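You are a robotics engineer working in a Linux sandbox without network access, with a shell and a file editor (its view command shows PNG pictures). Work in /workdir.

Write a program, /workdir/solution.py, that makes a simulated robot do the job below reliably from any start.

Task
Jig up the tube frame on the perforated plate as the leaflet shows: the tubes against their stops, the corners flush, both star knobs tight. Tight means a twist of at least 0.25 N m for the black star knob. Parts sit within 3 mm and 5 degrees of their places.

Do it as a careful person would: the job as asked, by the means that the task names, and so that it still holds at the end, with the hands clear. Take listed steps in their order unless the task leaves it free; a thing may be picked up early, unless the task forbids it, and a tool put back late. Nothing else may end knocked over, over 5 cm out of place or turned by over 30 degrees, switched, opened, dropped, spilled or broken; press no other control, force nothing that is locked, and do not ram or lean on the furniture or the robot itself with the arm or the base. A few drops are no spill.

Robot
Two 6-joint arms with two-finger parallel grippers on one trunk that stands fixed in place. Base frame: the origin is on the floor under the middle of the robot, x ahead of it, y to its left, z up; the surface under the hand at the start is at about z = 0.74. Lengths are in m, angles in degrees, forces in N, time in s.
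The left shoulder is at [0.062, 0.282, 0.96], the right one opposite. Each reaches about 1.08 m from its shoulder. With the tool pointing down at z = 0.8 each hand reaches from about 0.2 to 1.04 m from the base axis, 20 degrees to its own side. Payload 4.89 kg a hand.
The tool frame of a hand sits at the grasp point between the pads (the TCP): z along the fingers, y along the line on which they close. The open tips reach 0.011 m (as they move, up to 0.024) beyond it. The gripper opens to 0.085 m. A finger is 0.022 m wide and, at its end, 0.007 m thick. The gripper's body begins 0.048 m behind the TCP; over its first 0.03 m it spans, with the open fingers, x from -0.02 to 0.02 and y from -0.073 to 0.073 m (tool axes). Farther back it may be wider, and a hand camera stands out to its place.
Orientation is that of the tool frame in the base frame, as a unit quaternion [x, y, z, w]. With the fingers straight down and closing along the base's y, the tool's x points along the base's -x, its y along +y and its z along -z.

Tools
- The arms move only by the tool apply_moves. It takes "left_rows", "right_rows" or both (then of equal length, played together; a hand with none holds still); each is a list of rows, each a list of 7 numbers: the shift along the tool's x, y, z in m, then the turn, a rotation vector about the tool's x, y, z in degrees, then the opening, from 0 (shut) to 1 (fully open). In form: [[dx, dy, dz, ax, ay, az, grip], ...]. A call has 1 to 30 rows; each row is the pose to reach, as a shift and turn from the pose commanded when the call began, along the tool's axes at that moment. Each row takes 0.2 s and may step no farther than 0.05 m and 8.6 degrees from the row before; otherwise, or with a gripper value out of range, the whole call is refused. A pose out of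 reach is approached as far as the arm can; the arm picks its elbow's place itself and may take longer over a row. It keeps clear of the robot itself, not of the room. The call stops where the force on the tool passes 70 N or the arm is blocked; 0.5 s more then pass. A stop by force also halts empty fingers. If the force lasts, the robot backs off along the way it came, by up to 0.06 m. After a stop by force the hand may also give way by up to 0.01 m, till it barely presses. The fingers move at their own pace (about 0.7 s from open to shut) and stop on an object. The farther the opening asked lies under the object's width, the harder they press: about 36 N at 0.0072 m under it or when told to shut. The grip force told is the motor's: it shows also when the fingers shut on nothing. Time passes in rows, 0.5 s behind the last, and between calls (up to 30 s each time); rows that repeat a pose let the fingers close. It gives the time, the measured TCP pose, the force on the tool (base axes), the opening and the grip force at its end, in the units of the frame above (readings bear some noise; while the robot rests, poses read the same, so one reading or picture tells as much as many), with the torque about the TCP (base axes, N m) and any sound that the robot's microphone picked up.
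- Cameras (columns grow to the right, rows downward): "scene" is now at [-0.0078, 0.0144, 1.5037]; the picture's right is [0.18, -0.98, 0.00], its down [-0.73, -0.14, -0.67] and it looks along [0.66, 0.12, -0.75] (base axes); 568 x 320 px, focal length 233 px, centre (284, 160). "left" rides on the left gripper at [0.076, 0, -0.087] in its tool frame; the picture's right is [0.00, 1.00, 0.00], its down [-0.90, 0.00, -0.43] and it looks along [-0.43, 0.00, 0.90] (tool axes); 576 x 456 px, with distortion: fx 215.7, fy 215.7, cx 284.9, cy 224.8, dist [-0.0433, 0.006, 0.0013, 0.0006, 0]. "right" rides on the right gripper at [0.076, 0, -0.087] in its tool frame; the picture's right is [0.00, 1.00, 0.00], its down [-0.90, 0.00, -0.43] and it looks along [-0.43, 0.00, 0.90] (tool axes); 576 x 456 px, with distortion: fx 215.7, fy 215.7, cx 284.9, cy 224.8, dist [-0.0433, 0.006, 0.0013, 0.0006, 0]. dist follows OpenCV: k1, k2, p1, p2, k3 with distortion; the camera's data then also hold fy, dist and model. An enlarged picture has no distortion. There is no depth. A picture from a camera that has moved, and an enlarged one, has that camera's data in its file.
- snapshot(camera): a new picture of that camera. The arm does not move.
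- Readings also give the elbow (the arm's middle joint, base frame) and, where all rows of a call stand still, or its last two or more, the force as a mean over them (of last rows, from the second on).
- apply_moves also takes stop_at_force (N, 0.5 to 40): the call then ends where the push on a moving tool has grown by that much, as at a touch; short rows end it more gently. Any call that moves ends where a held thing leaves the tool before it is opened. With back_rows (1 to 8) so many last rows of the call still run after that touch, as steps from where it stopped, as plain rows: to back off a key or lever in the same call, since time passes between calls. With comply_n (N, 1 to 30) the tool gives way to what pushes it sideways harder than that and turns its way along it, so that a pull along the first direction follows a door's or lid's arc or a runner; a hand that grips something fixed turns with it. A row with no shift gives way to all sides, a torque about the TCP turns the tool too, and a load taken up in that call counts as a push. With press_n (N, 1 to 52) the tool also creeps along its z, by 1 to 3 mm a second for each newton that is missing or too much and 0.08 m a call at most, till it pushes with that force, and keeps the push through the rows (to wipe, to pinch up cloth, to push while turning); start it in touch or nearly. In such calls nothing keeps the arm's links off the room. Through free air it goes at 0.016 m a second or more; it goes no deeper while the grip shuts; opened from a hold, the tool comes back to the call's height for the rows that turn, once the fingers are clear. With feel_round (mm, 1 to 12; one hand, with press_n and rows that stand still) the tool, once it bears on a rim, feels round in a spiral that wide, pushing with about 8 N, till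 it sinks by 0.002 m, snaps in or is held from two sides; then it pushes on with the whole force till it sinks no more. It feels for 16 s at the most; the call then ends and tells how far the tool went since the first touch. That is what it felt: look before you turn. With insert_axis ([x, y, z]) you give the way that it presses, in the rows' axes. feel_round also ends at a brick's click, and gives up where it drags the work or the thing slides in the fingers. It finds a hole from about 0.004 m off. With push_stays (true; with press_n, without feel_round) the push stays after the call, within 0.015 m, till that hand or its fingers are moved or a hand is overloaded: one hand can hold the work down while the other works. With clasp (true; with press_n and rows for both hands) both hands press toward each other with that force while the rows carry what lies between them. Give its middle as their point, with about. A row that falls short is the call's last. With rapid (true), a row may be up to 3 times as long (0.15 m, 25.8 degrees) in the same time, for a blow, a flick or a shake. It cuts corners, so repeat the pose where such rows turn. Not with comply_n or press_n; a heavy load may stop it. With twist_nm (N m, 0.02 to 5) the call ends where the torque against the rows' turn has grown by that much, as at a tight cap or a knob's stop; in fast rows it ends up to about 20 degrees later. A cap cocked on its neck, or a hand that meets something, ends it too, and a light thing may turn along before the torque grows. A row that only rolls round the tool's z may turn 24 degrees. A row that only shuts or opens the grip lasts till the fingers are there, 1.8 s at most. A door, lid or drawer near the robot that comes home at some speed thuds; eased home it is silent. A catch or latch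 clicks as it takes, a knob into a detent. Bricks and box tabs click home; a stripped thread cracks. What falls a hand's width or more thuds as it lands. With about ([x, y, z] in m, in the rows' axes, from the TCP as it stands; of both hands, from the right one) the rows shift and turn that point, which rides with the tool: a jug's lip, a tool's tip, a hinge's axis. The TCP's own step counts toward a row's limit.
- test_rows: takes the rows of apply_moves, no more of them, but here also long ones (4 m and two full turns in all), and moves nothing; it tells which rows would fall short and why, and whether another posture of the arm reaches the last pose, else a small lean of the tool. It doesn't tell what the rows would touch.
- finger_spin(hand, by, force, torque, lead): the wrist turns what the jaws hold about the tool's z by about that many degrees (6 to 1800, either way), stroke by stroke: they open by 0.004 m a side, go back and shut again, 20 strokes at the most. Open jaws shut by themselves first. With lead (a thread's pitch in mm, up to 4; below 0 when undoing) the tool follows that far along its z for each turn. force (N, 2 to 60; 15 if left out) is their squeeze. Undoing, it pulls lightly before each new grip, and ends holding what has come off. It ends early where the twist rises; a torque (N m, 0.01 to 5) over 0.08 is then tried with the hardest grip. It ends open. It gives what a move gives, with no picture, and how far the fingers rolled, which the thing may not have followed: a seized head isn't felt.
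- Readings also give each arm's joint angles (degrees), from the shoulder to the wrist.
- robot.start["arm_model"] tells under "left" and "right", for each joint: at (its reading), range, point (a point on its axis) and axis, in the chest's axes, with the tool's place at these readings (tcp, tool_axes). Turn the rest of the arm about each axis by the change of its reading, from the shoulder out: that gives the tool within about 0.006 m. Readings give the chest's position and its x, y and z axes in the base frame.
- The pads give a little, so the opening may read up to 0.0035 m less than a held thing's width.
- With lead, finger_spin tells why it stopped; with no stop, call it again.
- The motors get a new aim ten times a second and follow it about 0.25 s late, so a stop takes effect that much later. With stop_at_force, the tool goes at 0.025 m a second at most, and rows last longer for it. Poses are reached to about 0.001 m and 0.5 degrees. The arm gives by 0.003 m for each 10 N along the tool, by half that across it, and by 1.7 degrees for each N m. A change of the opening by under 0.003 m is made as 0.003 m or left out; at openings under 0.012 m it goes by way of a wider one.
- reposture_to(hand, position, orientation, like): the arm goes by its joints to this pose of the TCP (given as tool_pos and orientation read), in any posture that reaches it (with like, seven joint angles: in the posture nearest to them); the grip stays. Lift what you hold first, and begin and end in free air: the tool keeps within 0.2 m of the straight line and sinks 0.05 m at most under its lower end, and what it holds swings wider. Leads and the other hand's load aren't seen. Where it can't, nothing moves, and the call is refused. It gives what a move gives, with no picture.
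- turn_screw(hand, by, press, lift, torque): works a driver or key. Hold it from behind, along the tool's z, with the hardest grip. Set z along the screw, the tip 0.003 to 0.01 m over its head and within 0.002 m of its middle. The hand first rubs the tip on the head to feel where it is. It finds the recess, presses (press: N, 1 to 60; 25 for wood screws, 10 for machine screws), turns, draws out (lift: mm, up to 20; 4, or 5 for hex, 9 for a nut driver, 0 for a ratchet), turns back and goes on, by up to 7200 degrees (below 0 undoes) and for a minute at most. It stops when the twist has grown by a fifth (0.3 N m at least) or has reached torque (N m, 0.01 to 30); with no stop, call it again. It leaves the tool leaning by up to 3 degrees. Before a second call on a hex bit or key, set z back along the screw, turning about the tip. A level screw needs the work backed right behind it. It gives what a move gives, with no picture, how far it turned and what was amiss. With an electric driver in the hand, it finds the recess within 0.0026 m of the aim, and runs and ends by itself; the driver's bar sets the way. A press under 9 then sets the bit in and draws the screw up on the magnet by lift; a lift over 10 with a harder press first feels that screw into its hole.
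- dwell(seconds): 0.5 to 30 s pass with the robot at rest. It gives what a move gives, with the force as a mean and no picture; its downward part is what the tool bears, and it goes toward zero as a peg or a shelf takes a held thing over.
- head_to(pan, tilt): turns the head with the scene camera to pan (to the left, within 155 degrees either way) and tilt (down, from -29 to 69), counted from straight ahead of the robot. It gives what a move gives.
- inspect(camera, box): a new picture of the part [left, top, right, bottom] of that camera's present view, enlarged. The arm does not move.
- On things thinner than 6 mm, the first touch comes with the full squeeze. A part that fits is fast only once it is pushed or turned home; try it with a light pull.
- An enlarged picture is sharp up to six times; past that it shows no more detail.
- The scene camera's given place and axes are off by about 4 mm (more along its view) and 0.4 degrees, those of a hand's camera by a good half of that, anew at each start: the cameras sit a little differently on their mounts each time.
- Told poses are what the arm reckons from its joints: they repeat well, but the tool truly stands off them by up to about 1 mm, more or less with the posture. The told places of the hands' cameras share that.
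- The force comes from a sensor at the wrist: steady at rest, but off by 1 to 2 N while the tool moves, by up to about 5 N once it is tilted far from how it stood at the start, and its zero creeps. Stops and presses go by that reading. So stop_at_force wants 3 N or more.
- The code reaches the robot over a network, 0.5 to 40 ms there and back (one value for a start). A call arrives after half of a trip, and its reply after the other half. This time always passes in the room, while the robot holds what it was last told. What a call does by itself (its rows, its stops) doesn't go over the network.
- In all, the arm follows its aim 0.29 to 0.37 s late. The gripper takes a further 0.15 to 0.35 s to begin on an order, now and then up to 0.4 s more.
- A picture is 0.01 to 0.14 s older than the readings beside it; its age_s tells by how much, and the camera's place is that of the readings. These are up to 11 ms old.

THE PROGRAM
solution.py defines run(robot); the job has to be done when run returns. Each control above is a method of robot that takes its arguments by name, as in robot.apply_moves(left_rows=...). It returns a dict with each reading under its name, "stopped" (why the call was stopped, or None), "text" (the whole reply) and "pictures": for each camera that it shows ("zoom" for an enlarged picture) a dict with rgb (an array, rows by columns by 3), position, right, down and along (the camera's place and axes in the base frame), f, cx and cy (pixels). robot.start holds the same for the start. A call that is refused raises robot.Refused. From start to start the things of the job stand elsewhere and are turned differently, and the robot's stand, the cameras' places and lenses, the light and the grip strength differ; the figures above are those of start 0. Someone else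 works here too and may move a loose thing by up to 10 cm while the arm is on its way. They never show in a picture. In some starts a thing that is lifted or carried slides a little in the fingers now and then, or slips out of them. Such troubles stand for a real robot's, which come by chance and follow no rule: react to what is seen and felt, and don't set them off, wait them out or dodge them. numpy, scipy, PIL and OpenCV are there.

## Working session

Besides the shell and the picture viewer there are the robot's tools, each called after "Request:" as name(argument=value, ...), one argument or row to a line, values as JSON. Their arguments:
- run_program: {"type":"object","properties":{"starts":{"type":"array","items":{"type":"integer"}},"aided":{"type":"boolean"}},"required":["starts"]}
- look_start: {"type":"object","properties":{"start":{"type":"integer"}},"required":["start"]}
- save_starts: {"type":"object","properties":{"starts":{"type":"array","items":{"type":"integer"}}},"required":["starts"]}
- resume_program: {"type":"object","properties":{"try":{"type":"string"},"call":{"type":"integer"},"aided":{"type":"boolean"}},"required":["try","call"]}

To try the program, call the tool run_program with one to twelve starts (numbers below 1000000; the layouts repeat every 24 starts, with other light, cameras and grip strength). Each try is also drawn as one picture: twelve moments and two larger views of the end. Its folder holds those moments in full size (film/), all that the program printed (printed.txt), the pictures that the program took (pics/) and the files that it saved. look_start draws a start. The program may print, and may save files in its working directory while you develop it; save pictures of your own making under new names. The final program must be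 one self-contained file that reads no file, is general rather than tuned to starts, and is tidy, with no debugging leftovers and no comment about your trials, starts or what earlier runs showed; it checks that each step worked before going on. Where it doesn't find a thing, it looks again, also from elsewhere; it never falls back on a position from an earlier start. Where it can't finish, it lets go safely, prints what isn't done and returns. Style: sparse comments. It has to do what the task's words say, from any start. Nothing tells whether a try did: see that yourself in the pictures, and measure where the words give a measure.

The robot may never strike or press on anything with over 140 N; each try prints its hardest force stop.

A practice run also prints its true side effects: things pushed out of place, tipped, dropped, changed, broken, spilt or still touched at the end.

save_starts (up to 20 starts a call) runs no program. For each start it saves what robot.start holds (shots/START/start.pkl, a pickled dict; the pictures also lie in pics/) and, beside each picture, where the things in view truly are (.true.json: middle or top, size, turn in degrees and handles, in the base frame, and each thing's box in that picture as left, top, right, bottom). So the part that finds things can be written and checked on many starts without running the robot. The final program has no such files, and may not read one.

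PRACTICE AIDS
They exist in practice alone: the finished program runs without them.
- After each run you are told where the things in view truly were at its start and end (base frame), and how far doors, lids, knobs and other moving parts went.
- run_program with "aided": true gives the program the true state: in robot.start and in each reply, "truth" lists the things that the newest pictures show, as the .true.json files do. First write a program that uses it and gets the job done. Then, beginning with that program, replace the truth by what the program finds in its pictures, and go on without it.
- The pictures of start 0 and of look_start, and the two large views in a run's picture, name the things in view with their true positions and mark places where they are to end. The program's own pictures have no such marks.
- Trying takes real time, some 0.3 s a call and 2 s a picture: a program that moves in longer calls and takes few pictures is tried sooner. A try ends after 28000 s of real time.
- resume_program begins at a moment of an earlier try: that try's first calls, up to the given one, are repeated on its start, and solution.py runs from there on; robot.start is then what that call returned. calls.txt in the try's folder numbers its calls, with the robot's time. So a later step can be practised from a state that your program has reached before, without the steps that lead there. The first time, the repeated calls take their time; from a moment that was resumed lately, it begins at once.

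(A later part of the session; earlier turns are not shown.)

```bash
cd /workdir && sed -n 1000,1450p solution.py
```

```text
    def read(self, reply):
        orientation = Rotation.from_quat(reply[self.side + "_orientation"])
        self.tool = Pose(reply[self.side + "_tool_pos"], orientation.as_matrix())
        self.torque = np.array(reply[self.side + "_wrist_torque"])
        self.opening = reply[self.side + "_gripper_width"]
        self.joints = np.array(reply[self.side + "_joint angles"])[self.used]
        self.aim = aim_of(self.tool, self.sign * (self.joints[5] - self.joints[0]))
        return reply

    def easy_yaw(self, point):
        """The yaw at which the last joint is in the middle of its range."""
        return heading(point - self.points[0]) + self.sign * 10

    def near(self, aim):
        """A quick test: the wrist is near enough to the shoulder, and clear of the trunk and the other arm."""
        wrist = tool_pose(aim).to_world(WRIST)
        return wrist[0] > 0.36 and self.sign * wrist[1] > -0.26 and apart(wrist, self.points[0]) < 0.94

    def solve(self, aim):
        """Joint angles for the aim in the arm's working posture, or None beyond its reach."""
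        goal = tool_pose(aim)
        swing = -self.sign * self.easy_yaw(goal.to_world(WRIST))
        joints = np.array([swing, 25, 85, 110, 90, swing + self.sign * aim[3]], float)
        for _ in range(25):
            links, columns = Pose([0, 0, 0]), []
            for point, axis, R in zip(self.points, self.axes, turn(self.axes * (joints - self.home)[:, None])):
                columns.append((links.to_world(point), links.R @ axis))
                links = links @ Pose(point - R @ point, R)
            tool = links @ self.home_tool
            error = np.r_[goal.p - tool.p, 0.3 * np.radians(turn_of(goal.R @ tool.R.T))]
            if np.linalg.norm(error) < 0.5 * MM:
                within = (joints > self.limits[:, 0] + 8).all() and (joints < self.limits[:, 1] - 8).all()
                return joints if within and joints[2] > 18 else None
            points, axes = (np.array(c) for c in zip(*columns))
            J = np.hstack([np.cross(axes, tool.p - points), 0.3 * axes]).T
            step = np.degrees(np.linalg.solve(J.T @ J + 1e-5 * np.eye(6), J.T @ error))
            joints += step * min(1, 25 / abs(step).max())
        return None

    def reaches(self, *aims):
        return all(self.near(aim) and self.solve(aim) is not None for aim in aims)

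    def nearest(self, aim):
        """The aim, drawn in and leaning out by as much as it takes to reach it."""
        aim = aim.copy()
        for _ in range(20):
            if not self.reaches(aim):
                aim[:2] -= 0.012 * unit(aim[:2] - self.points[0][:2])
                aim[4] += 1.5
        return aim

    def play(self, rows, **options):
        rows = [[float(v) for v in row] + [float(self.grip)] for row in rows]
        return self.read(self.robot.apply_moves(**{self.side + "_rows": rows}, **options))

    def press_down(self, rows, **options):
        self.play(rows, press_n=10, insert_axis=[float(v) for v in self.tool.R.T @ -UP], **options)

    def row_to(self, aim):
        step = self.tool.inverse() @ tool_pose(aim)
        return np.r_[step.p, turn_of(step.R)]

    def move(self, *aims, step=0.045, settle=1, **options):
        """Go through the aims on straight lines. Gives the reason if the move was stopped."""
        path, here = [], self.aim
        for aim in aims:
            change = aim - here
            count = max(np.linalg.norm(change[:3]) / step, np.hypot(*change[3:]) / 8)
            if count > 0.02 or aim is aims[-1]:
                shares = np.linspace(0, 1, int(np.ceil(count + 1e-6)) + 1)[1:]
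                if count > 0.4 and not options:
                    shares = np.insert(shares, -1, 1 - 0.2 / len(shares))
                path += [here + share * change for share in shares]
            here = aim
        path += [here] * settle
        while path:
            part, path = path[:30], path[30:]
            while abs(part[-1][3] - self.aim[3]) > 170 or abs(np.array(part)[:, 3] - self.aim[3]).max() > 170:
                path.insert(0, part.pop())
            stopped = self.play([self.row_to(aim) for aim in part], **options)["stopped"]
            short = np.linalg.norm(self.tool.p - part[-1][:3])
            if not stopped and 6 * MM < short < 15 * MM:
                stopped = self.play([self.row_to(part[-1])] * 2, **options)["stopped"]
            if stopped or np.linalg.norm(self.tool.p - part[-1][:3]) > 6 * MM:
                return stopped or "the hand fell short"
        return None

    def roll(self, angle, sink=0.0, step=22, **options):
        count = int(np.ceil(abs(angle) / step))
        return self.play([[0, 0, sink * k / count, 0, 0, angle * k / count] for k in range(1, count + 1)], **options)

    def set_opening(self, opening):
        self.grip = min(opening / FULL_OPENING, 1.0)

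    def fingers_to(self, opening):
        self.set_opening(opening)
        self.play([np.zeros(6)])

    def look(self, points=None, box=None):
        """An enlarged picture of the box, or of what lies round the points."""
        if box is None:
            uv = self.lens.project(np.asarray(points), self.tool @ self.camera_on_tool)
            size = np.array(self.lens.rgb.shape[1::-1])
            low, high = np.clip(uv.min(0), 0, size), np.clip(uv.max(0), 0, size)
            half = np.clip(((high - low) / size).max(), 1 / 6, 1) * size / 2
            middle = np.clip((low + high) / 2, half, size - half)
            box = [*(middle - half), *(middle + half)]
        reply = self.robot.inspect(camera=self.side, box=[int(round(v)) for v in box])
        return View(reply["pictures"]["zoom"], self.mount, self.tool, self.opening, self.lens.wood)


# ---------------------------------------------------------------- planning

# Width across the grip, its height on the upright part, and the lowest place for the finger tips (mm).
GRIPS = {"stop": (25, 31, 23), "pin": (12, 34, 27.5), "ring": (28, 5.5, 1.5), "knob": (44, 20, 13.5),
         "long tube": (25, 15, 7), "short tube": (25, 15, 7), "cross plate": (40, 6, 1.8), "bar": (40, 7, 2.5)}
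PAD = 11 * MM
AWKWARD = 9.0


@dataclass(eq=False)
class Grasp:
    held: Pose
    width: float
    slack: float
    opening: float
    cost: float

    @property
    def hand(self):
        return np.concatenate([hand_points(self.opening), hand_points(self.width)[::3]])


@dataclass
class Transfer:
    arm: Arm
    part: Part
    pick: np.ndarray
    cost: float
    grasp: Grasp
    goal: Part
    place: np.ndarray

    @property
    def swept(self):
        return tool_pose(self.pick).to_world(self.grasp.hand)


@dataclass
class Slide:
    """Moves a part over the table by the shifts: pinched from this opening, or pressed on with shut fingers."""
    arm: Arm
    part: Part
    pick: np.ndarray
    cost: float
    opening: float
    shifts: list
    goal: Part
    swept: np.ndarray


def grip_sites(kind, tilt):
    """Where a resting part can be pinched: width, height on its axis, lowest tip height, yaw and cost."""
    shape = SHAPES[kind]
    if tilt == 0:
        return [(*np.array(GRIPS[kind]) * MM, 0, 0)]
    sites = [(2 * r, (z0 + z1) / 2, 2 * MM, 0, 2 * (r < shape.radius)) for r, _, z0, z1 in shape.solids]
    if tilt == 90:
        sites.append((shape.height, shape.height / 2, 2 * MM, 90, 2))
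        sites += [(*site[:3], site[3] + 180, site[4]) for site in sites]
    return sites


@cache
def grasps(kind, tilt, slack):
    """Ways to hold a resting part, the best first. Slack is how much wider it may be for lying askew."""
    part, found = Part.resting(kind, (0, 0), 0, tilt=tilt), []
    block = isinstance(part.shape, Block)
    leans = (0, 20, -20, 40, -40, 45, -45, -50) if tilt else (0, 12, -12, 20 if kind == "ring" else 24, 35)
    offsets = [x for x in range(-48, 49, 8) if abs(x) < part.shape.length / MM / 2 - 12] if block else (0, -5, 5, -8, 8)
    for (width, height, lowest, yaw, cost), lean, offset in product(grip_sites(kind, tilt), leans, offsets):
        R = tool_pose(aim_at([0, 0, 0], yaw, lean)).R
        anchor = part.pose.to_world(height * UP) + offset * MM * (part.axis if block else R[:, 0])
        depth = min((anchor[2] - lowest - PAD * abs(R[2, 0])) / -R[2, 2], 9 * MM)
        held = Pose(anchor + (depth - tip_reach(width)) * R[:, 2], R).inverse() @ part.pose
        if depth > 0 and not part.shape.contains(held.to_local(hand_points(width + 2 * MM))).any():
            steep, shallow = abs(lean) / 10 + 2 * (lean > 30), 0 if block else max(3 - depth / MM, 0)
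            cost += (0 if tilt else steep + shallow) + (offset / (30 if block else 5)) ** 2
            for spare, extra in ((10 * MM, 0), (5 * MM, 1.5)):
                found.append(Grasp(held, width, slack, width + slack + spare, cost + extra))
    return sorted(found, key=lambda grasp: grasp.cost)


def hover(part):
    """The height over its grip from which the hand's camera takes in the whole part."""
    return max(0.06, part.shape.radius)


def clear_height(aims, body, solids, margin):
    """The lowest height at which the body (points in the tool frame) clears the solids at all the aims."""
    height = 0.0
    for aim in aims:
        points = tool_pose(at_height(aim, 0)).to_world(body)
        height = max(height, TABLE + margin - points[:, 2].min())
        for solid in solids:
            low = points[points[:, 2] + height < solid.top + margin]
            low = low[outside(solid, low) < margin]
            if len(low):
                height = solid.top + margin - low[:, 2].min()
    return height


def swept(points, shifts):
    """The points as they pass through the shifts, one after the other."""
    legs = [np.linspace(a, b, int(np.ceil(apart(a, b) / 0.01)) + 1) for a, b in zip([0 * UP, *shifts], shifts)]
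    return np.concatenate([points + shift for shift in np.concatenate(legs)])


def cheapest(actions, enough=2.0):
    best = None
    for action in filter(None, actions):
        if best is None or action.cost < best.cost:
            best = action
        if best.cost < enough:
            break
    return best


class Planner:
    """Finds the next thing to do with one loose part."""

    def __init__(self, bench, arms, part):
        self.bench, self.arms, self.part = bench, arms, part
        self.solids = bench.solids(but=part)
        self.aim, self.way_out = cache(self.aim), cache(bench.way_out)

    def risk(self, aim, points, under=False):
        """The cost of bringing the hand's points there: for tight room and for having missed there before."""
        gap = min(clearance(points, self.solids, under), 6 * (points[:, 2].min() - TABLE)) / MM
        misses = sum(apart(aim, miss) < 6 * MM and abs(wrap(aim[3] - miss[3], 180)) < 25 for miss in self.bench.misses)
        return max(7 - gap, 0) ** 2 / 8 + AWKWARD * misses if gap > 0.5 else np.inf

    def aim(self, arm, grasp, part):
        """The cost and aim of the best way to hold the part, where it is, with this grasp."""
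        pose, spins = part.level, (0, 180)
        if part.round:
            pose, spins = Pose(pose.p, self.bench.plate.R @ rot_y(part.tilt)), np.arange(0, 360, 7.5)
        easy, options = arm.easy_yaw(pose.p), []
        for spin in spins:
            tool = pose @ Pose([0, 0, 0], rot_z(spin)) @ grasp.held.inverse()
            if abs(tool.R[2, 1]) < 0.1 and tool.R[2, 2] < -0.6 and (aim := aim_of(tool, easy))[4] < 46:
                stretch = max(apart(aim, arm.points[0]) - 0.8, 0)
                options.append((((aim[3] - easy) / 130) ** 2 + 4 * stretch, aim))
        best, hand = (np.inf, None), grasp.hand
        for cost, aim in sorted(options, key=lambda option: option[0]):
            if cost < best[0] and arm.near(aim):
                cost += self.risk(aim, swept(tool_pose(aim).to_world(hand), [self.way_out(part)]))
                if cost < best[0] and arm.reaches(aim, raised(aim, hover(part) + 0.04)):
                    best = (cost, aim)
        return best

    def scrapes(self, part, shifts):
        """Whether the part would run into something on its way through the shifts."""
        least = min(clearance(self.part.skin(), self.solids, under=True), 0) - 0.5 * MM
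        return clearance(swept(part.skin(), shifts), self.solids, under=True) < least

    def transfer(self, part, goal):
        rolled = abs(part.pose.R[2, 1]) * part.shape.height if isinstance(part.shape, Block) else 0
        if self.way_out(part).any() and self.scrapes(part, [self.way_out(part)]):
            return None
        best = None
        for grasp, (rank, arm) in product(grasps(part.kind, part.tilt, round(rolled, 3)), enumerate(self.arms)):
            cost, limit = grasp.cost + 0.4 * rank, best.cost if best else np.inf
            if cost < limit:
                pick_cost, pick = self.aim(arm, grasp, part)
                if cost + pick_cost < limit:
                    place_cost, place = self.aim(arm, grasp, goal)
                    if cost + pick_cost + place_cost < limit:
                        best = Transfer(arm, part, pick, cost + pick_cost + place_cost, grasp, goal, place)
        return best

    def rests(self, part, tilt, most):
        """Ways to put the part down on roomy spots of the table, the nearest spots first."""
        spots = self.bench.bare
        room = np.min([outside(solid, spots) for solid in self.solids], 0)
        effort = (np.linalg.norm(spots - part.middle, axis=1) + 2 * np.maximum(spots[:, 0] - 0.75, 0)
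                  + 6 * np.maximum(0.13 - self.bench.inland(spots), 0) - 2 * np.minimum(room, 0.1))
        effort[room < part.shape.radius + 0.025] = np.inf
        yaws = range(0, 360, 45) if tilt == 90 else (0, 90) if isinstance(part.shape, Block) else (0,)
        for _ in range(most):
            if np.isfinite(effort).any():
                spot = spots[effort.argmin()]
                effort[np.linalg.norm(spots - spot, axis=1) < 0.09] = np.inf
                yield from (Part.resting(part.kind, spot, TABLE, yaw, tilt) for yaw in yaws)

    def to_table(self, part, tilt):
        return cheapest(self.transfer(part, rest) for rest in self.rests(part, tilt, 5))

    def advance(self, part, goal):
        """Take an upright part to its goal, and turn any other a quarter turn toward upright."""
        return self.to_table(part, max(part.tilt - 90, 0)) if part.tilt else self.transfer(part, goal)

    def relay(self, part, goal):
        """Move the part to a spot from which it can advance."""
        for rest in self.rests(part, part.tilt, 25):
            first = self.transfer(part, rest)
            then = first and self.advance(rest, goal)
            if then and then.cost < AWKWARD:
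                return replace(first, cost=first.cost + then.cost + 3)
        return None

    def slide(self, slides, goal):
        """A good one of the slides that scrape nothing and leave the part where it can advance."""
        def fits(slide):
            middle, slab = slide.goal.middle, self.bench.slab
            room = self.bench.inland(middle) if middle[2] < PLATE_TOP else -outside(slab, middle)
            free = room > 0.025 and not self.way_out(slide.goal).any()
            return free and not self.scrapes(slide.goal.shifted(-slide.shifts[-1]), slide.shifts)

        def followed_up(slide):
            then = self.advance(slide.goal, goal) or self.relay(slide.goal, goal)
            return then and replace(slide, cost=slide.cost / 2 + then.cost + 1)

        return cheapest(map(followed_up, islice(filter(fits, slides), 24)), AWKWARD)

    def drags(self):
        """Ways to slide a low, flat part with the shut fingers pressing on its top."""
        part, skin = self.part, self.part.skin()
        low, top = part.heights()
        if part.tilt % 180 or top - low > 28 * MM or abs(low - np.array([TABLE, RACK_TOP, PLATE_TOP])).min() > 3 * MM:
            return
        crown = skin[skin[:, 2] > top - 0.5 * MM].mean(0)
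        # A leaning hand reaches farther, but its tips must keep out of holes.
        hollow = not part.shape.contains(part.pose.to_local(crown - UP * MM))
        touches = [*product((0, 8, 18), (0, 90), [0]), (9 * hollow, 0, 35)]
        for distance, angle in product((0.025, 0.05, 0.08, 0.12), (90, -90, 0, 180, 45, -45, 135, -135)):
            way, drags = rot_z(part.bearing + angle)[:, 0], []
            for arm, (lead, yaw, lean) in product(self.arms, touches):
                easy, shift = arm.easy_yaw(crown), way * distance
                pick = aim_at(crown + lead * MM * way, easy + wrap(heading(way) + yaw - easy, 180), lean)
                pick = shifted(pick, -tool_pose(pick).R @ [PAD * np.sign(lean), 0, tip_reach(0)])
                hand = swept(tool_pose(pick).to_world(hand_points(0.0)), [shift])
                cost = lead / 4 + lean / 7 + self.risk(pick, hand)
                if np.isfinite(cost) and arm.reaches(pick, shifted(pick, shift), raised(pick, hover(part))):
                    drags.append(Slide(arm, part, pick, cost, 0.0, [shift], part.shifted(shift), hand))
            yield from filter(None, [cheapest(drags, 0)])

    def pinches(self, out, beyond):
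        """Slides with no way yet: the fingers lean in under the plate's edge, close along it and square the part."""
        part = self.part
        square = part.turned(rot_z(wrap(heading(out) - part.bearing, 90)) @ part.pose.R)
        width, span = (round(np.ptp(p.skin() @ np.cross(UP, out)), 3) for p in (square, part))
        opening = max(width, span) + 12 * MM
        for arm, lean, side, inward in product(self.arms, (0, 15, 30, 40), (1, -1), (0, 6 * MM)) if span < 0.06 else ():
            sin, cos = np.sin(np.radians(lean)), np.cos(np.radians(lean))
            height = max(1.5 * MM + PAD * sin, 4 * MM)
            nearest = (PAD + 3 * MM - (PLATE_UNDERSIDE - TABLE - height) * sin) / cos
            tip = np.r_[(part.middle + out * max(nearest - beyond, -inward))[:2], TABLE + height]
            easy = arm.easy_yaw(tip)
            pick = aim_at(tip, easy + wrap(heading(side * out) - easy), -side * lean)
            across, _, along = tool_pose(pick).to_local(part.middle)
            off = max(abs(across) - PAD + 4 * MM, along + 3 * MM, 0)
            pick = shifted(pick, -tip_reach(width) * tool_pose(pick).R[:, 2])
            if off < 10 * MM and arm.reaches(pick, backed(pick)):
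                hand = tool_pose(pick).to_world(np.concatenate([hand_points(opening), hand_points(width)]))
                cost = off / (2 * MM) + lean / 50 + self.risk(pick, hand, under=True)
                yield Slide(arm, part, pick, cost, opening, [], square, hand[hand[:, 2] < STUD_TOP + 0.02])

    def draws(self):
        """Ways to pinch a part at or under the plate's edge and draw it into the open."""
        slab, middle = self.bench.slab, self.part.middle
        local = slab.foot.to_local(middle)[:2]
        beyond = abs(local) - slab[1:3]
        for k in np.argsort(-beyond) if beyond.max() < 0.03 and middle[2] < PLATE_UNDERSIDE else ():
            out = slab.foot.R[:, k] * np.sign(local[k])
            pinches = sorted((p for p in self.pinches(out, beyond[k]) if np.isfinite(p.cost)), key=lambda p: p.cost)
            ways = product(pinches[:4], np.arange(0, 0.2, 0.02), (1, -1), (0.05 - beyond[k], 0))
            for pinch, distance, side, outward in ways:
                aside = side * distance * np.cross(UP, out)
                shifts = [aside, aside + outward * out]
                end, path = shifted(pinch.pick, shifts[1]), swept(pinch.swept, shifts)
                cost = max(pinch.cost, self.risk(end, path, under=True), self.risk(end, pinch.swept + shifts[1]))
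                if np.isfinite(cost) and pinch.arm.reaches(end, backed(end)):
                    yield replace(pinch, cost=cost, shifts=shifts, goal=pinch.goal.shifted(shifts[1]), swept=path)

    def detours(self, goal):
        yield self.relay(self.part, goal)
        yield self.slide(self.draws(), goal)
        yield self.slide(self.drags(), goal)

    def make_room(self, goal):
        """Move away the loose part that is most in the way."""
        alone = copy.copy(self.bench)
        alone.loose, others = [self.part], [part for part in self.bench.loose if part is not self.part]
        planner = Planner(alone, self.arms, self.part)
        then = cheapest(chain([planner.advance(self.part, goal)], planner.detours(goal)), AWKWARD)
        if then and others:
            other = min(others, key=lambda part: clearance(then.swept, part.solids()))
            planner = Planner(self.bench, self.arms, other)
            for place in (self.part, then.goal):
                planner.solids.append(Solid(Pose(place.middle), place.shape.radius + 0.06, None, TABLE - 0.01))
            if clearance(then.swept, other.solids()) < 5 * MM and (first := planner.to_table(other, other.tilt)):
                return replace(first, cost=first.cost + then.cost + 4)
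        return None


def next_action(bench, arms, goal):
    """The next transfer or slide toward the goal, or None. Parts that lie on other things are taken down first."""
    for part in sorted(filter(perched, bench.loose), key=lambda part: -part.middle[2]):
        planner = Planner(bench, arms, part)
        if action := cheapest(planner.to_table(part, tilt) for tilt in sorted({max(part.tilt - 90, 0), part.tilt})):
            return action
    parts = sorted(bench.loose, key=lambda part: (part.tilt, apart(part.middle, goal.middle)))
    planners = [Planner(bench, arms, part) for part in parts if part.kind == goal.kind]
    best = cheapest(planner.advance(planner.part, goal) for planner in planners)
    detours = (detour for planner in planners for detour in planner.detours(goal))
    return cheapest(chain([best], detours, (planner.make_room(goal) for planner in planners)), AWKWARD)


# ---------------------------------------------------------------- the job

WIDE = [108, 0, 468, 285]
LOOKOUT = 1.05
NUDGES = (0, -0.025, 0.025, -0.05, -0.012, 0.012)
THREAD = 9 * MM
SEATED = 3.5 * MM


def steps():
    """The leaflet's steps: kind, name of the place, and the part's pose in the plate's frame."""
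    def at(kind, names, z):
        return [(kind, name, Pose(hole(name) + UP * z * MM)) for name in names]

    return (at("stop", ("B1", "F1", "A3", "G3", "B5", "F5"), -18) + at("pin", ("D2", "D4"), -18)
            + [("long tube", name, Pose([x * MM, 0, 0], rot_z(90))) for name, x in (("B5-F5", 75), ("B1-F1", -75))]
            + [("short tube", name, Pose([0, y * MM, 0])) for name, y in (("A3", 125), ("G3", -125))]
            + at("cross plate", ("D3",), 8) + at("bar", STUDS, 25) + at("ring", STUDS, 37) + at("knob", STUDS, 55))


class Surprise(Exception):
    """Things are not as they were last seen."""


class Unfinished(Exception):
    """The job can't go on."""


def aligned(aim, held, goal):
    """The aim, near this one, that brings a held part (its pose in the tool frame) to the goal."""
    aim, tool = aim.copy(), tool_pose(aim)
    part = tool @ held
```

```bash
cd /workdir && sed -n 1450,1930p solution.py
```

```text
    part = tool @ held
    aim[4] -= np.degrees(np.arcsin(np.cross(part.R[:, 2], goal.pose.R[:, 2]) @ tool.R[:, 1]))
    if isinstance(goal.shape, Block):
        aim[3] += wrap(goal.pose.yaw - part.yaw, 180)
    aim[:3] = goal.pose.p - tool_pose(aim).R @ held.p
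    return aim


def around(part, margin):
    skin = part.skin(0.02)
    return np.concatenate([skin + shift for shift in circle(margin, 0, count=8)[0]])


def fit_held(view, load):
    """Two readings of the held part's pose in the tool frame, as gripped and as slid; the likelier comes first."""
    tool, shape = view.tool, load.shape
    pose, pivot = tool @ load.pose, tool.to_world(UP * 0.015)
    across = tool.R[:, 1]
    along = np.cross(across, UP)
    motions = np.array([shift_along(along), shift_along(across), turn_about(UP), shift_along(UP), turn_about(across)])
    doubt = [3, 1, 20 if load.kind == "knob" else 0.5, 3, 5]
    steady, agree = refine([view], shape, pose, motions[:3], doubt[:3], pivot, held=True, reaches=(5, 3, 2, 1.5))
    poses = [moved(pose, motions[4:], [pitch], pivot) for pitch in (0, -2, 2, -5, 5, -9, 9, -14, 14, -20, 20)]
    ends_show = (abs(view.outline(shape, pose, held=True)[3][:, 0]) < 0.7).sum() >= 10
    slid = search([view], shape, poses, (along, UP), (10 * MM * ends_show, 10 * MM), held=True)[0]
    slid, slid_agree = refine([view], shape, slid, motions, doubt, pivot, held=True)
    # Parts slide downward, so any other shift needs stronger evidence.
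    odd = abs((slid.p - pose.p) @ along) + 2 * max(slid.p[2] - pose.p[2], 0)
    poses = (slid, steady) if slid_agree > agree + 0.14 + 0.02 * odd / MM else (steady, slid)
    return [tool.inverse() @ pose for pose in poses]


def between(aims):
    """Closely spaced aims on the straight lines through these."""
    path = []
    for a, b in zip(aims, aims[1:]):
        count = int(max(apart(a, b) / 0.015, apart(a[3:], b[3:]) / 6)) + 2
        path += [a + share * (b - a) for share in np.linspace(0, 1, count)]
    return path


class Job:
    def __init__(self, robot):
        self.robot = robot
        self.arms = [Arm(robot, side) for side in ("right", "left")]
        self.bench = None
        self.grasp = self.load = None
        self.goals, self.doubtful, self.tight = [], [], []

    @property
    def arm(self):
        return self.arms[0]

    # -------- moving

    def go(self, *aims, **options):
        stopped = self.arm.move(*aims, **options)
        if stopped:
            raise Surprise(stopped)

    def feel(self, aim, force=8):
        """Go gently straight above the aim and on to it. Gives the reason if the hand was stopped."""
        return self.arm.move(at_height(aim, self.arm.aim[2]), aim, step=4 * MM, stop_at_force=force)

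    def travel(self, aim, above=0.0, opening=None):
        """Rise, cross over as low as is clear, and come to a clear height over the aim."""
        arm, margin = self.arm, 12 * MM
        openings = {arm.opening, arm.opening if opening is None else opening}
        body = np.concatenate([hand_points(round(min(w, FULL_OPENING), 3)) for w in openings])
        if self.load:
            body = np.concatenate([body, self.load.skin()])
        solids = self.bench.solids() if self.bench else []
        end = max(clear_height([aim], body, solids, margin), aim[2] + above)

        def route(*way):
            path = between([arm.aim, *way])
            sag = 0.1 * self.load.shape.radius if self.load and len(path) > 2 else 0
            cross = clear_height(path, body, solids, margin) + sag
            return sum(not arm.reaches(at_height(a, max(cross, end))) for a in path[1::2]), way, cross

        beyond, way, cross = route(aim)
        # A leaning hand that swings round far out may leave the arm's reach, so it can go by way of no lean.
        if beyond and (upright := route(np.r_[arm.aim[:4], 0], np.r_[aim[:4], 0], aim))[0] < beyond:
            _, way, cross = upright
        step = 0.035 if self.load else 0.047
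        if cross > arm.aim[2] + 2 * MM:
            self.go(at_height(arm.aim, cross), step=step, settle=0)
        if opening is not None:
            arm.set_opening(opening)
        if cross > end + 2 * MM or len(way) > 1:
            self.go(*(at_height(a, max(cross, end)) for a in way), step=step, settle=0)
        self.go(at_height(aim, end), step=step, settle=2)

    def park(self):
        self.travel(aim_at([0.42, self.arm.sign * 0.62, LOOKOUT]), opening=FULL_OPENING)

    def use(self, arm):
        if arm is not self.arm:
            self.park()
            self.arms.reverse()

    def use_for(self, part):
        """Work with the arm that gets best over the part, the present one if it will do. Gives its aim there."""
        point = part.middle + UP * (hover(part) + 0.02)
        aims = {arm: arm.nearest(aim_at(point, arm.easy_yaw(point))) for arm in self.arms}
        self.use(min(aims, key=lambda arm: apart(aims[arm], point)))
        return aims[self.arm]

    def look_from(self, point, yaw=0, lean=0, at=None):
        """A picture, wide or of these points, with the hand at the point or as near to there as it gets."""
        arm = self.arm
        aim = aim_at([max(point[0], 0.38), arm.sign * max(arm.sign * point[1], -0.25), point[2]], yaw, lean)
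        self.travel(arm.nearest(aim), opening=FULL_OPENING)
        return arm.look(box=WIDE) if at is None else arm.look(at)

    # -------- looking

    def find_bench(self):
        pictures = self.robot.start["pictures"]
        views = [View(pictures["scene"])] + [View(pictures[arm.side], None, arm.tool, arm.opening) for arm in self.arms]
        plate = find_plate(views)
        self.use(self.arms[1])
        for pan, tilt in ((0, 45), (25, 50), (-25, 50), (0, 60)):
            if plate is None:
                self.park()
                self.robot.head_to(pan=pan, tilt=tilt)
                plate = find_plate([View(self.robot.snapshot(camera="scene")["pictures"]["scene"])])
        if plate is None:
            raise Unfinished("the plate is not in sight")
        self.bench = Bench(plate)

    def calibrate(self):
        views, sign = [], self.arm.sign
        for x, y, z, yaw in ((-0.03, 0.06, 0.2, 0), (-0.05, -0.01, 0.15, -65), (-0.06, 0.06, 0.15, 55),
                             (-0.08, 0, 0.25, -30), (-0.05, 0.1, 0.25, 30)):
            views.append(self.look_from(self.bench.plate.p + [x, sign * y, z], sign * yaw))
            found = calibrate(views, self.bench.plate) if len(views) >= 3 else None
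            if found:
                self.arm.mount, self.bench.plate = found
                return
        raise Unfinished("the plate's holes can't be made out")

    def look_round(self, nudge=0.0):
        """Pictures of the whole table, from both hands."""
        views = []
        for arm in list(self.arms):
            self.use(arm)
            if arm.mount is None:
                self.calibrate()
            middle = (0, 0.02) if arm.side == "left" else (0.19, 0.02)
            for x, y in np.array([middle, (0, 0.24), (0.22, 0.26), (0.22, 0.48), (0, 0.48)]) + nudge:
                views.append(self.look_from([*(self.bench.plate.p[:2] + [x, arm.sign * y]), LOOKOUT]))
        return views

    def take_stock(self):
        views = self.look_round()
        self.bench.take_stock(views)
        self.search(views)

    def study(self, guesses):
        """Look at a spot from four sides. Gives the stray part that lies there, or None."""
        spot = guesses[0].middle
        self.use(self.arms[int(self.arm.sign * spot[1] < -0.1)])
        points = np.concatenate([around(guess, 0.08) for guess in guesses])
        views = [self.look_from([spot[0] + x, spot[1] + y, LOOKOUT - 0.08], at=points)
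                 for x, y in ((0.03, 0.12), (0.1, 0), (0.03, -0.12), (-0.06, 0))]
        return self.bench.stray(views, guesses)

    def peek(self, side, kinds):
        """Look in under the plate's edge on one side for parts of these kinds."""
        plate = self.bench.plate
        self.use(self.arms[int(self.arm.sign != side)])
        points = plate.to_world([[x, side * 0.155, z] for x in (-0.15, 0.15) for z in (-0.07, 0.01)])
        stations = plate.to_world([[x, side * 0.27, 0.055] for x in (-0.09, 0, 0.09)])
        views = [self.look_from(station, -90 * side, 45, points) for station in stations]
        for kind in kinds:
            guesses = self.bench.under_edge(views, kind, side)
            self.bench.loose += filter(None, [self.bench.stray(views, guesses)])

    def look_again(self, nudge):
        """Keep the loose parts that are still where they were, and search for the others."""
        bench = self.bench
        self.empty_hand()
        self.arm.move(at_height(self.arm.aim, max(self.arm.aim[2], LOOKOUT - 0.1)))
        views = self.look_round(nudge)
        bench.loose = [part for part in bench.loose if bench.still_there(views, part)]
        self.search(views)
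        self.doubtful = [part for part in bench.placed if isinstance(part.shape, Block)]

    def search(self, views):
        bench = self.bench
        guesses = best_first(guess for kind in COUNTS if bench.missing(kind) for guess in bench.suspects(views, kind))
        for _ in range(4 + 2 * sum(map(bench.missing, COUNTS))):
            if guesses:
                near = [guess for guess in guesses if apart(guess.middle, guesses[0].middle) < 0.04]
                bench.loose += filter(None, [self.study(near[:6])])
                guesses = [guess for guess in guesses if guess not in near and bench.missing(guess.kind)]
        for side in (1, -1):
            if kinds := list(filter(bench.missing, ("stop", "pin", "ring", "knob"))):
                self.peek(side, kinds)

    def plate_near(self, view, point):
        """The plate's pose by the holes in this view, true at the point; None if too few of them show."""
        bodies = [part.skin(0.02) for part in self.bench.placed]
        if self.load:
            bodies.append(view.tool.to_world(self.load.skin(0.02)))
        view, shape = view.without(bodies), SHAPES["plate"]
        if len(view.outline(shape, self.bench.plate)[0]) < 50:
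            return None
        pose = search([view], shape, [self.bench.plate], np.eye(3)[:2], (5 * MM, 5 * MM))[0]
        pose, agree = refine([view], shape, pose, SLIDE_AND_TURN, (5, 5, 0.5), point)
        return pose if agree > 0.3 else None

    def as_seen(self, view, part):
        """Where the arm that took the view reckons a place on the plate to be."""
        plate = self.plate_near(view, part.pose.p)
        if plate is None:
            raise Surprise("the plate's holes don't show")
        return replace(part, pose=plate @ self.bench.plate.inverse() @ part.pose)

    def look_at(self, part):
        """Update a loose part from close by. Gives the shift from the bench's places to this arm's."""
        view = self.arm.look(around(part, 0.06))
        seen = confirmed(self.bench.clear_view(view, part), part, 6 * MM)
        if seen is None:
            raise Surprise(f"the {part.kind} is no longer there")
        plate = self.plate_near(view, seen.middle) if outside(self.bench.slab, seen.middle) < 0.06 else None
        shift = plate.to_world(self.bench.plate.to_local(seen.middle)) - seen.middle if plate else np.zeros(3)
        part.pose = seen.pose.shifted(-shift)
        return shift

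    # -------- handling

    def holding(self):
        return -4 * MM < self.arm.opening - self.grasp.width < 2.5 * MM + self.grasp.slack

    def take(self, plan):
        """Pick the part up. Gives the plan as it stands after a close look, or None if it no longer works."""
        arm, part = self.arm, plan.part
        self.travel(plan.pick, hover(part), plan.grasp.opening)
        shift = self.look_at(part)
        plan = Planner(self.bench, [arm], part).transfer(part, plan.goal)
        if plan is None:
            return None
        pick, self.grasp = shifted(plan.pick, shift), plan.grasp
        self.travel(pick, opening=plan.grasp.opening)
        self.bench.misses.append(plan.pick)
        if self.feel(pick, 6) and arm.aim[2] > pick[2] + 2 * MM:
            raise Surprise(f"something is in the way of the {part.kind}")
        arm.fingers_to(0)
        pose, out = part.level if isinstance(part.shape, Block) else part.pose, self.bench.way_out(part)
        load = Part(part.kind, arm.tool.inverse() @ pose.shifted(shift))
        if not self.holding() or out.any() and arm.move(shifted(arm.aim, out), step=4 * MM, stop_at_force=15):
            arm.fingers_to(max(plan.grasp.opening, arm.opening + 8 * MM))
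            raise Surprise(f"the {part.kind} was missed")
        self.load = load
        self.bench.misses.pop()
        self.bench.loose.remove(part)
        return plan

    def insert(self, aim, overshoot=4 * MM):
        """Lower the load to the aim, feeling round for the way in if it catches. Tells whether it got there."""
        arm = self.arm
        for last in (False, True):
            self.feel(raised(aim, -overshoot))
            if not self.holding():
                raise Surprise(f"the {self.load.kind} slipped out")
            if arm.aim[2] < aim[2] + SEATED or last:
                return arm.aim[2] < aim[2] + SEATED
            arm.press_down(np.zeros((3, 6)), feel_round=4)
            aim = at_height(arm.aim, aim[2])

    def lay_tube(self, aim, goal):
        """Lower a tube a little short of its stops, bring it against them and set it down."""
        arm, long = self.arm, goal.kind == "long tube"
        outward = unit((goal.pose.p - self.bench.plate.p) * [1, 1, 0])
        slack, height = (2.7 * MM, 12 * MM) if long else (1.8 * MM, 6 * MM)
        if not self.insert(shifted(raised(aim, height), -slack * outward), overshoot=0):
            return False
        arm.move(shifted(arm.aim, (slack + 2 * MM) * outward), step=MM, stop_at_force=5)
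        # Nothing guides a long tube lengthwise, so the hand's drift that way is taken out.
        drift = (arm.aim - aim)[:3] @ goal.axis if long else 0
        self.feel(at_height(shifted(arm.aim, -drift * goal.axis), aim[2] - 4 * MM), 10)
        return arm.aim[2] < aim[2] + SEATED

    def release(self):
        self.load = None
        self.arm.fingers_to(self.grasp.opening)

    def set_down(self, aim, rest):
        """Put the load on the table."""
        self.travel(aim)
        aim = aligned(aim, fit_held(self.arm.look(box=WIDE), self.load)[0], rest)
        self.feel(raised(aim, -10 * MM), 5)
        self.release()
        self.bench.loose.append(rest)

    def fit_in(self, aim, goal):
        """Put the load in its place in the jig."""
        gripped = self.load
        for reading in (0, 1, 0):
            self.travel(aim)
            if not self.holding():
                raise Surprise(f"the {goal.kind} slipped out")
            view = self.arm.look(box=WIDE)
            self.load = Part(goal.kind, fit_held(view, gripped)[reading])
            target = self.as_seen(view, goal)
            aim = aligned(aim, self.load.pose, target)
            self.go(at_height(aim, self.arm.aim[2]), settle=2)
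            if self.lay_tube(aim, target) if "tube" in goal.kind else self.insert(aim):
                self.release()
                self.bench.placed.append(goal)
                return
        self.load = gripped
        raise Surprise(f"the {goal.kind} won't go in")

    def drag(self, plan):
        arm, part, shift = self.arm, plan.part, plan.shifts[0]
        self.travel(plan.pick, hover(part), 0.04)
        before = part.middle
        pick = shifted(plan.pick, self.look_at(part) + part.middle - before)
        self.travel(pick, opening=0.0)
        self.bench.misses.append(plan.pick)
        self.feel(raised(pick, -4 * MM), 5)
        if abs(arm.aim[2] - pick[2]) > 3 * MM:
            raise Surprise(f"the {part.kind} was missed")
        count = int(np.linalg.norm(shift) / (5 * MM)) + 1
        shares = np.clip(np.arange(-2, count + 2) / count, 0, 1)
        arm.press_down(np.outer(shares, np.r_[arm.tool.R.T @ shift, 0, 0, 0]))
        part.pose = part.pose.shifted((arm.aim - pick)[:3] * [1, 1, 0])

    def draw(self, plan):
        arm, part = self.arm, plan.part
        self.travel(backed(plan.pick), opening=plan.opening)
        self.bench.misses.append(plan.pick)
        if self.feel(backed(plan.pick)):
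            raise Surprise(f"something is in the way of the {part.kind}")
        arm.move(plan.pick, step=4 * MM, stop_at_force=8)
        arm.fingers_to(0)
        start, caught = arm.aim, arm.opening > 6 * MM
        if caught:
            arm.move(*(shifted(start, shift) for shift in plan.shifts), step=5 * MM, stop_at_force=15)
        part.pose = plan.goal.pose.shifted((arm.aim - start)[:3] * [1, 1, 0] - plan.shifts[-1])
        arm.fingers_to(plan.opening)
        arm.move(backed(arm.aim), step=5 * MM, stop_at_force=15)
        if not caught:
            raise Surprise(f"the {part.kind} was missed")

    def check(self, goal, aim):
        """Look at a placed part from the aim; if it is off its place, it counts as loose again."""
        self.travel(aim)
        view = self.arm.look(around(goal, 0.07))
        target = self.as_seen(view, goal)
        seen = confirmed(view, target, 5 * MM)
        turned = abs(wrap(seen.pose.yaw - target.pose.yaw, 180)) if seen and isinstance(goal.shape, Block) else 0
        if seen and apart(seen.middle, target.middle) < 2.3 * MM and turned < 3:
            return
        self.bench.placed.remove(goal)
        if seen is None:
            raise Surprise(f"the {goal.kind} is not in its place")
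        self.bench.loose.append(replace(seen, pose=goal.pose @ target.pose.inverse() @ seen.pose))

    def empty_hand(self):
        """Put down whatever the hand still holds, on a roomy spot or else right below."""
        if self.load is None:
            return
        arm = self.arm
        arm.play(np.zeros((4, 6)))
        if self.holding():
            part = Part(self.load.kind, arm.tool @ self.load.pose)
            planner = Planner(self.bench, [arm], part)
            for rest in planner.rests(part, part.tilt, 40):
                _, aim = planner.aim(arm, self.grasp, rest)
                if aim is not None:
                    with suppress(Surprise):
                        return self.set_down(aim, rest)
                    break
        if self.holding():
            self.feel(at_height(arm.aim, TABLE), 5)
        self.release()

    def step_toward(self, goal):
        """Do one thing toward getting a part to its goal."""
        plan = next_action(self.bench, self.arms, goal)
        if plan is None:
            raise Surprise(f"no {goal.kind} is within reach")
        self.use(plan.arm)
        try:
            if isinstance(plan, Slide):
                return self.draw(plan) if plan.opening else self.drag(plan)
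            taken = self.take(plan)
        except Surprise:
            self.bench.loose = [part for part in self.bench.loose if part is not plan.part]
            raise
        if taken and taken.goal is goal:
            self.fit_in(taken.place, goal)
            self.check(goal, raised(self.arm.aim, hover(goal)))
        elif taken:
            self.set_down(taken.place, taken.goal)

    def tighten(self, knob):
        """Screw the knob down in strokes, till it bears a slow twist from a fresh grip."""
        width, _, lowest = np.array(GRIPS["knob"]) * MM
        opening, top = width + 12 * MM, knob.pose.p + UP * (lowest + tip_reach(width))
        self.use_for(knob)
        arm = self.arm
        start = aim_at(top, arm.easy_yaw(top) + 150)
        self.travel(aim_at(top, arm.easy_yaw(top)), 0.05, opening)
        start[:2] = self.as_seen(arm.look(box=WIDE), knob).pose.p[:2]
        turned, snug = 0.0, 0
        for _ in range(18):
            arm.roll(arm.aim[3] - start[3] if not snug else -60)
            aim = raised(start, -min(turned / 360 * THREAD_PITCH, THREAD))
            aim[3] = arm.aim[3]
            self.feel(aim)
            arm.fingers_to(0)
            if abs(arm.opening - width) > 4 * MM:
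                arm.fingers_to(opening)
                self.bench.placed.remove(knob)
                raise Surprise("a knob is not on its stud")
            before = arm.aim[3]
            if snug:
                stopped = arm.roll(40, step=3, twist_nm=0.38)["stopped"]
            else:
                stopped = arm.roll(300, sink=THREAD_PITCH * 300 / 360, step=18, twist_nm=0.15)["stopped"]
            turned += before - arm.aim[3]
            snug = snug + 1 if stopped or abs(arm.torque[2]) > 0.3 else 0
            arm.fingers_to(opening)
            if snug == 3:
                self.tight.append(knob)
                return
        raise Unfinished("a knob would not get tight")

    def done(self, goal):
        return goal in (self.tight if goal.kind == "knob" else self.bench.placed)

    def proceed(self, goal):
        bench = self.bench
        if self.doubtful and not any(map(perched, bench.loose)):
            part = self.doubtful.pop(0)
            if part in bench.placed and not bench.covered(part):
                self.check(part, self.use_for(part))
        elif goal in bench.placed:
            self.tighten(goal)
        else:
            self.step_toward(goal)

    def work(self):
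        self.find_bench()
        self.take_stock()
        self.goals = [Part(kind, self.bench.plate @ pose) for kind, _, pose in steps()]
        tries, surprises = Counter(), 0
        while goal := next((goal for goal in self.goals if not self.done(goal)), None):
            tries[goal] += 1
            if tries[goal] > 30 or surprises > len(NUDGES):
                raise Unfinished(f"a {goal.kind} could not be put in place")
            try:
                if surprises:
                    self.look_again(NUDGES[surprises - 1])
                self.proceed(goal)
                surprises = 0
            except Surprise as surprise:
                print(f"{surprise}; looking again")
                surprises += 1

    def stand_clear(self):
        self.empty_hand()
        self.park()


def run(robot):
    job = Job(robot)
    for stage in (job.work, job.stand_clear):
        try:
            stage()
        except (Unfinished, Surprise, robot.Refused) as trouble:
            print(f"Stopped: {trouble}")
    left = [f"{kind} at {name}" for (kind, name, _), goal in zip_longest(steps(), job.goals)
            if not (goal and job.done(goal))]
    print("Not done: " + ", ".join(left) if left else "The frame is jigged up and both knobs are tight.")
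```

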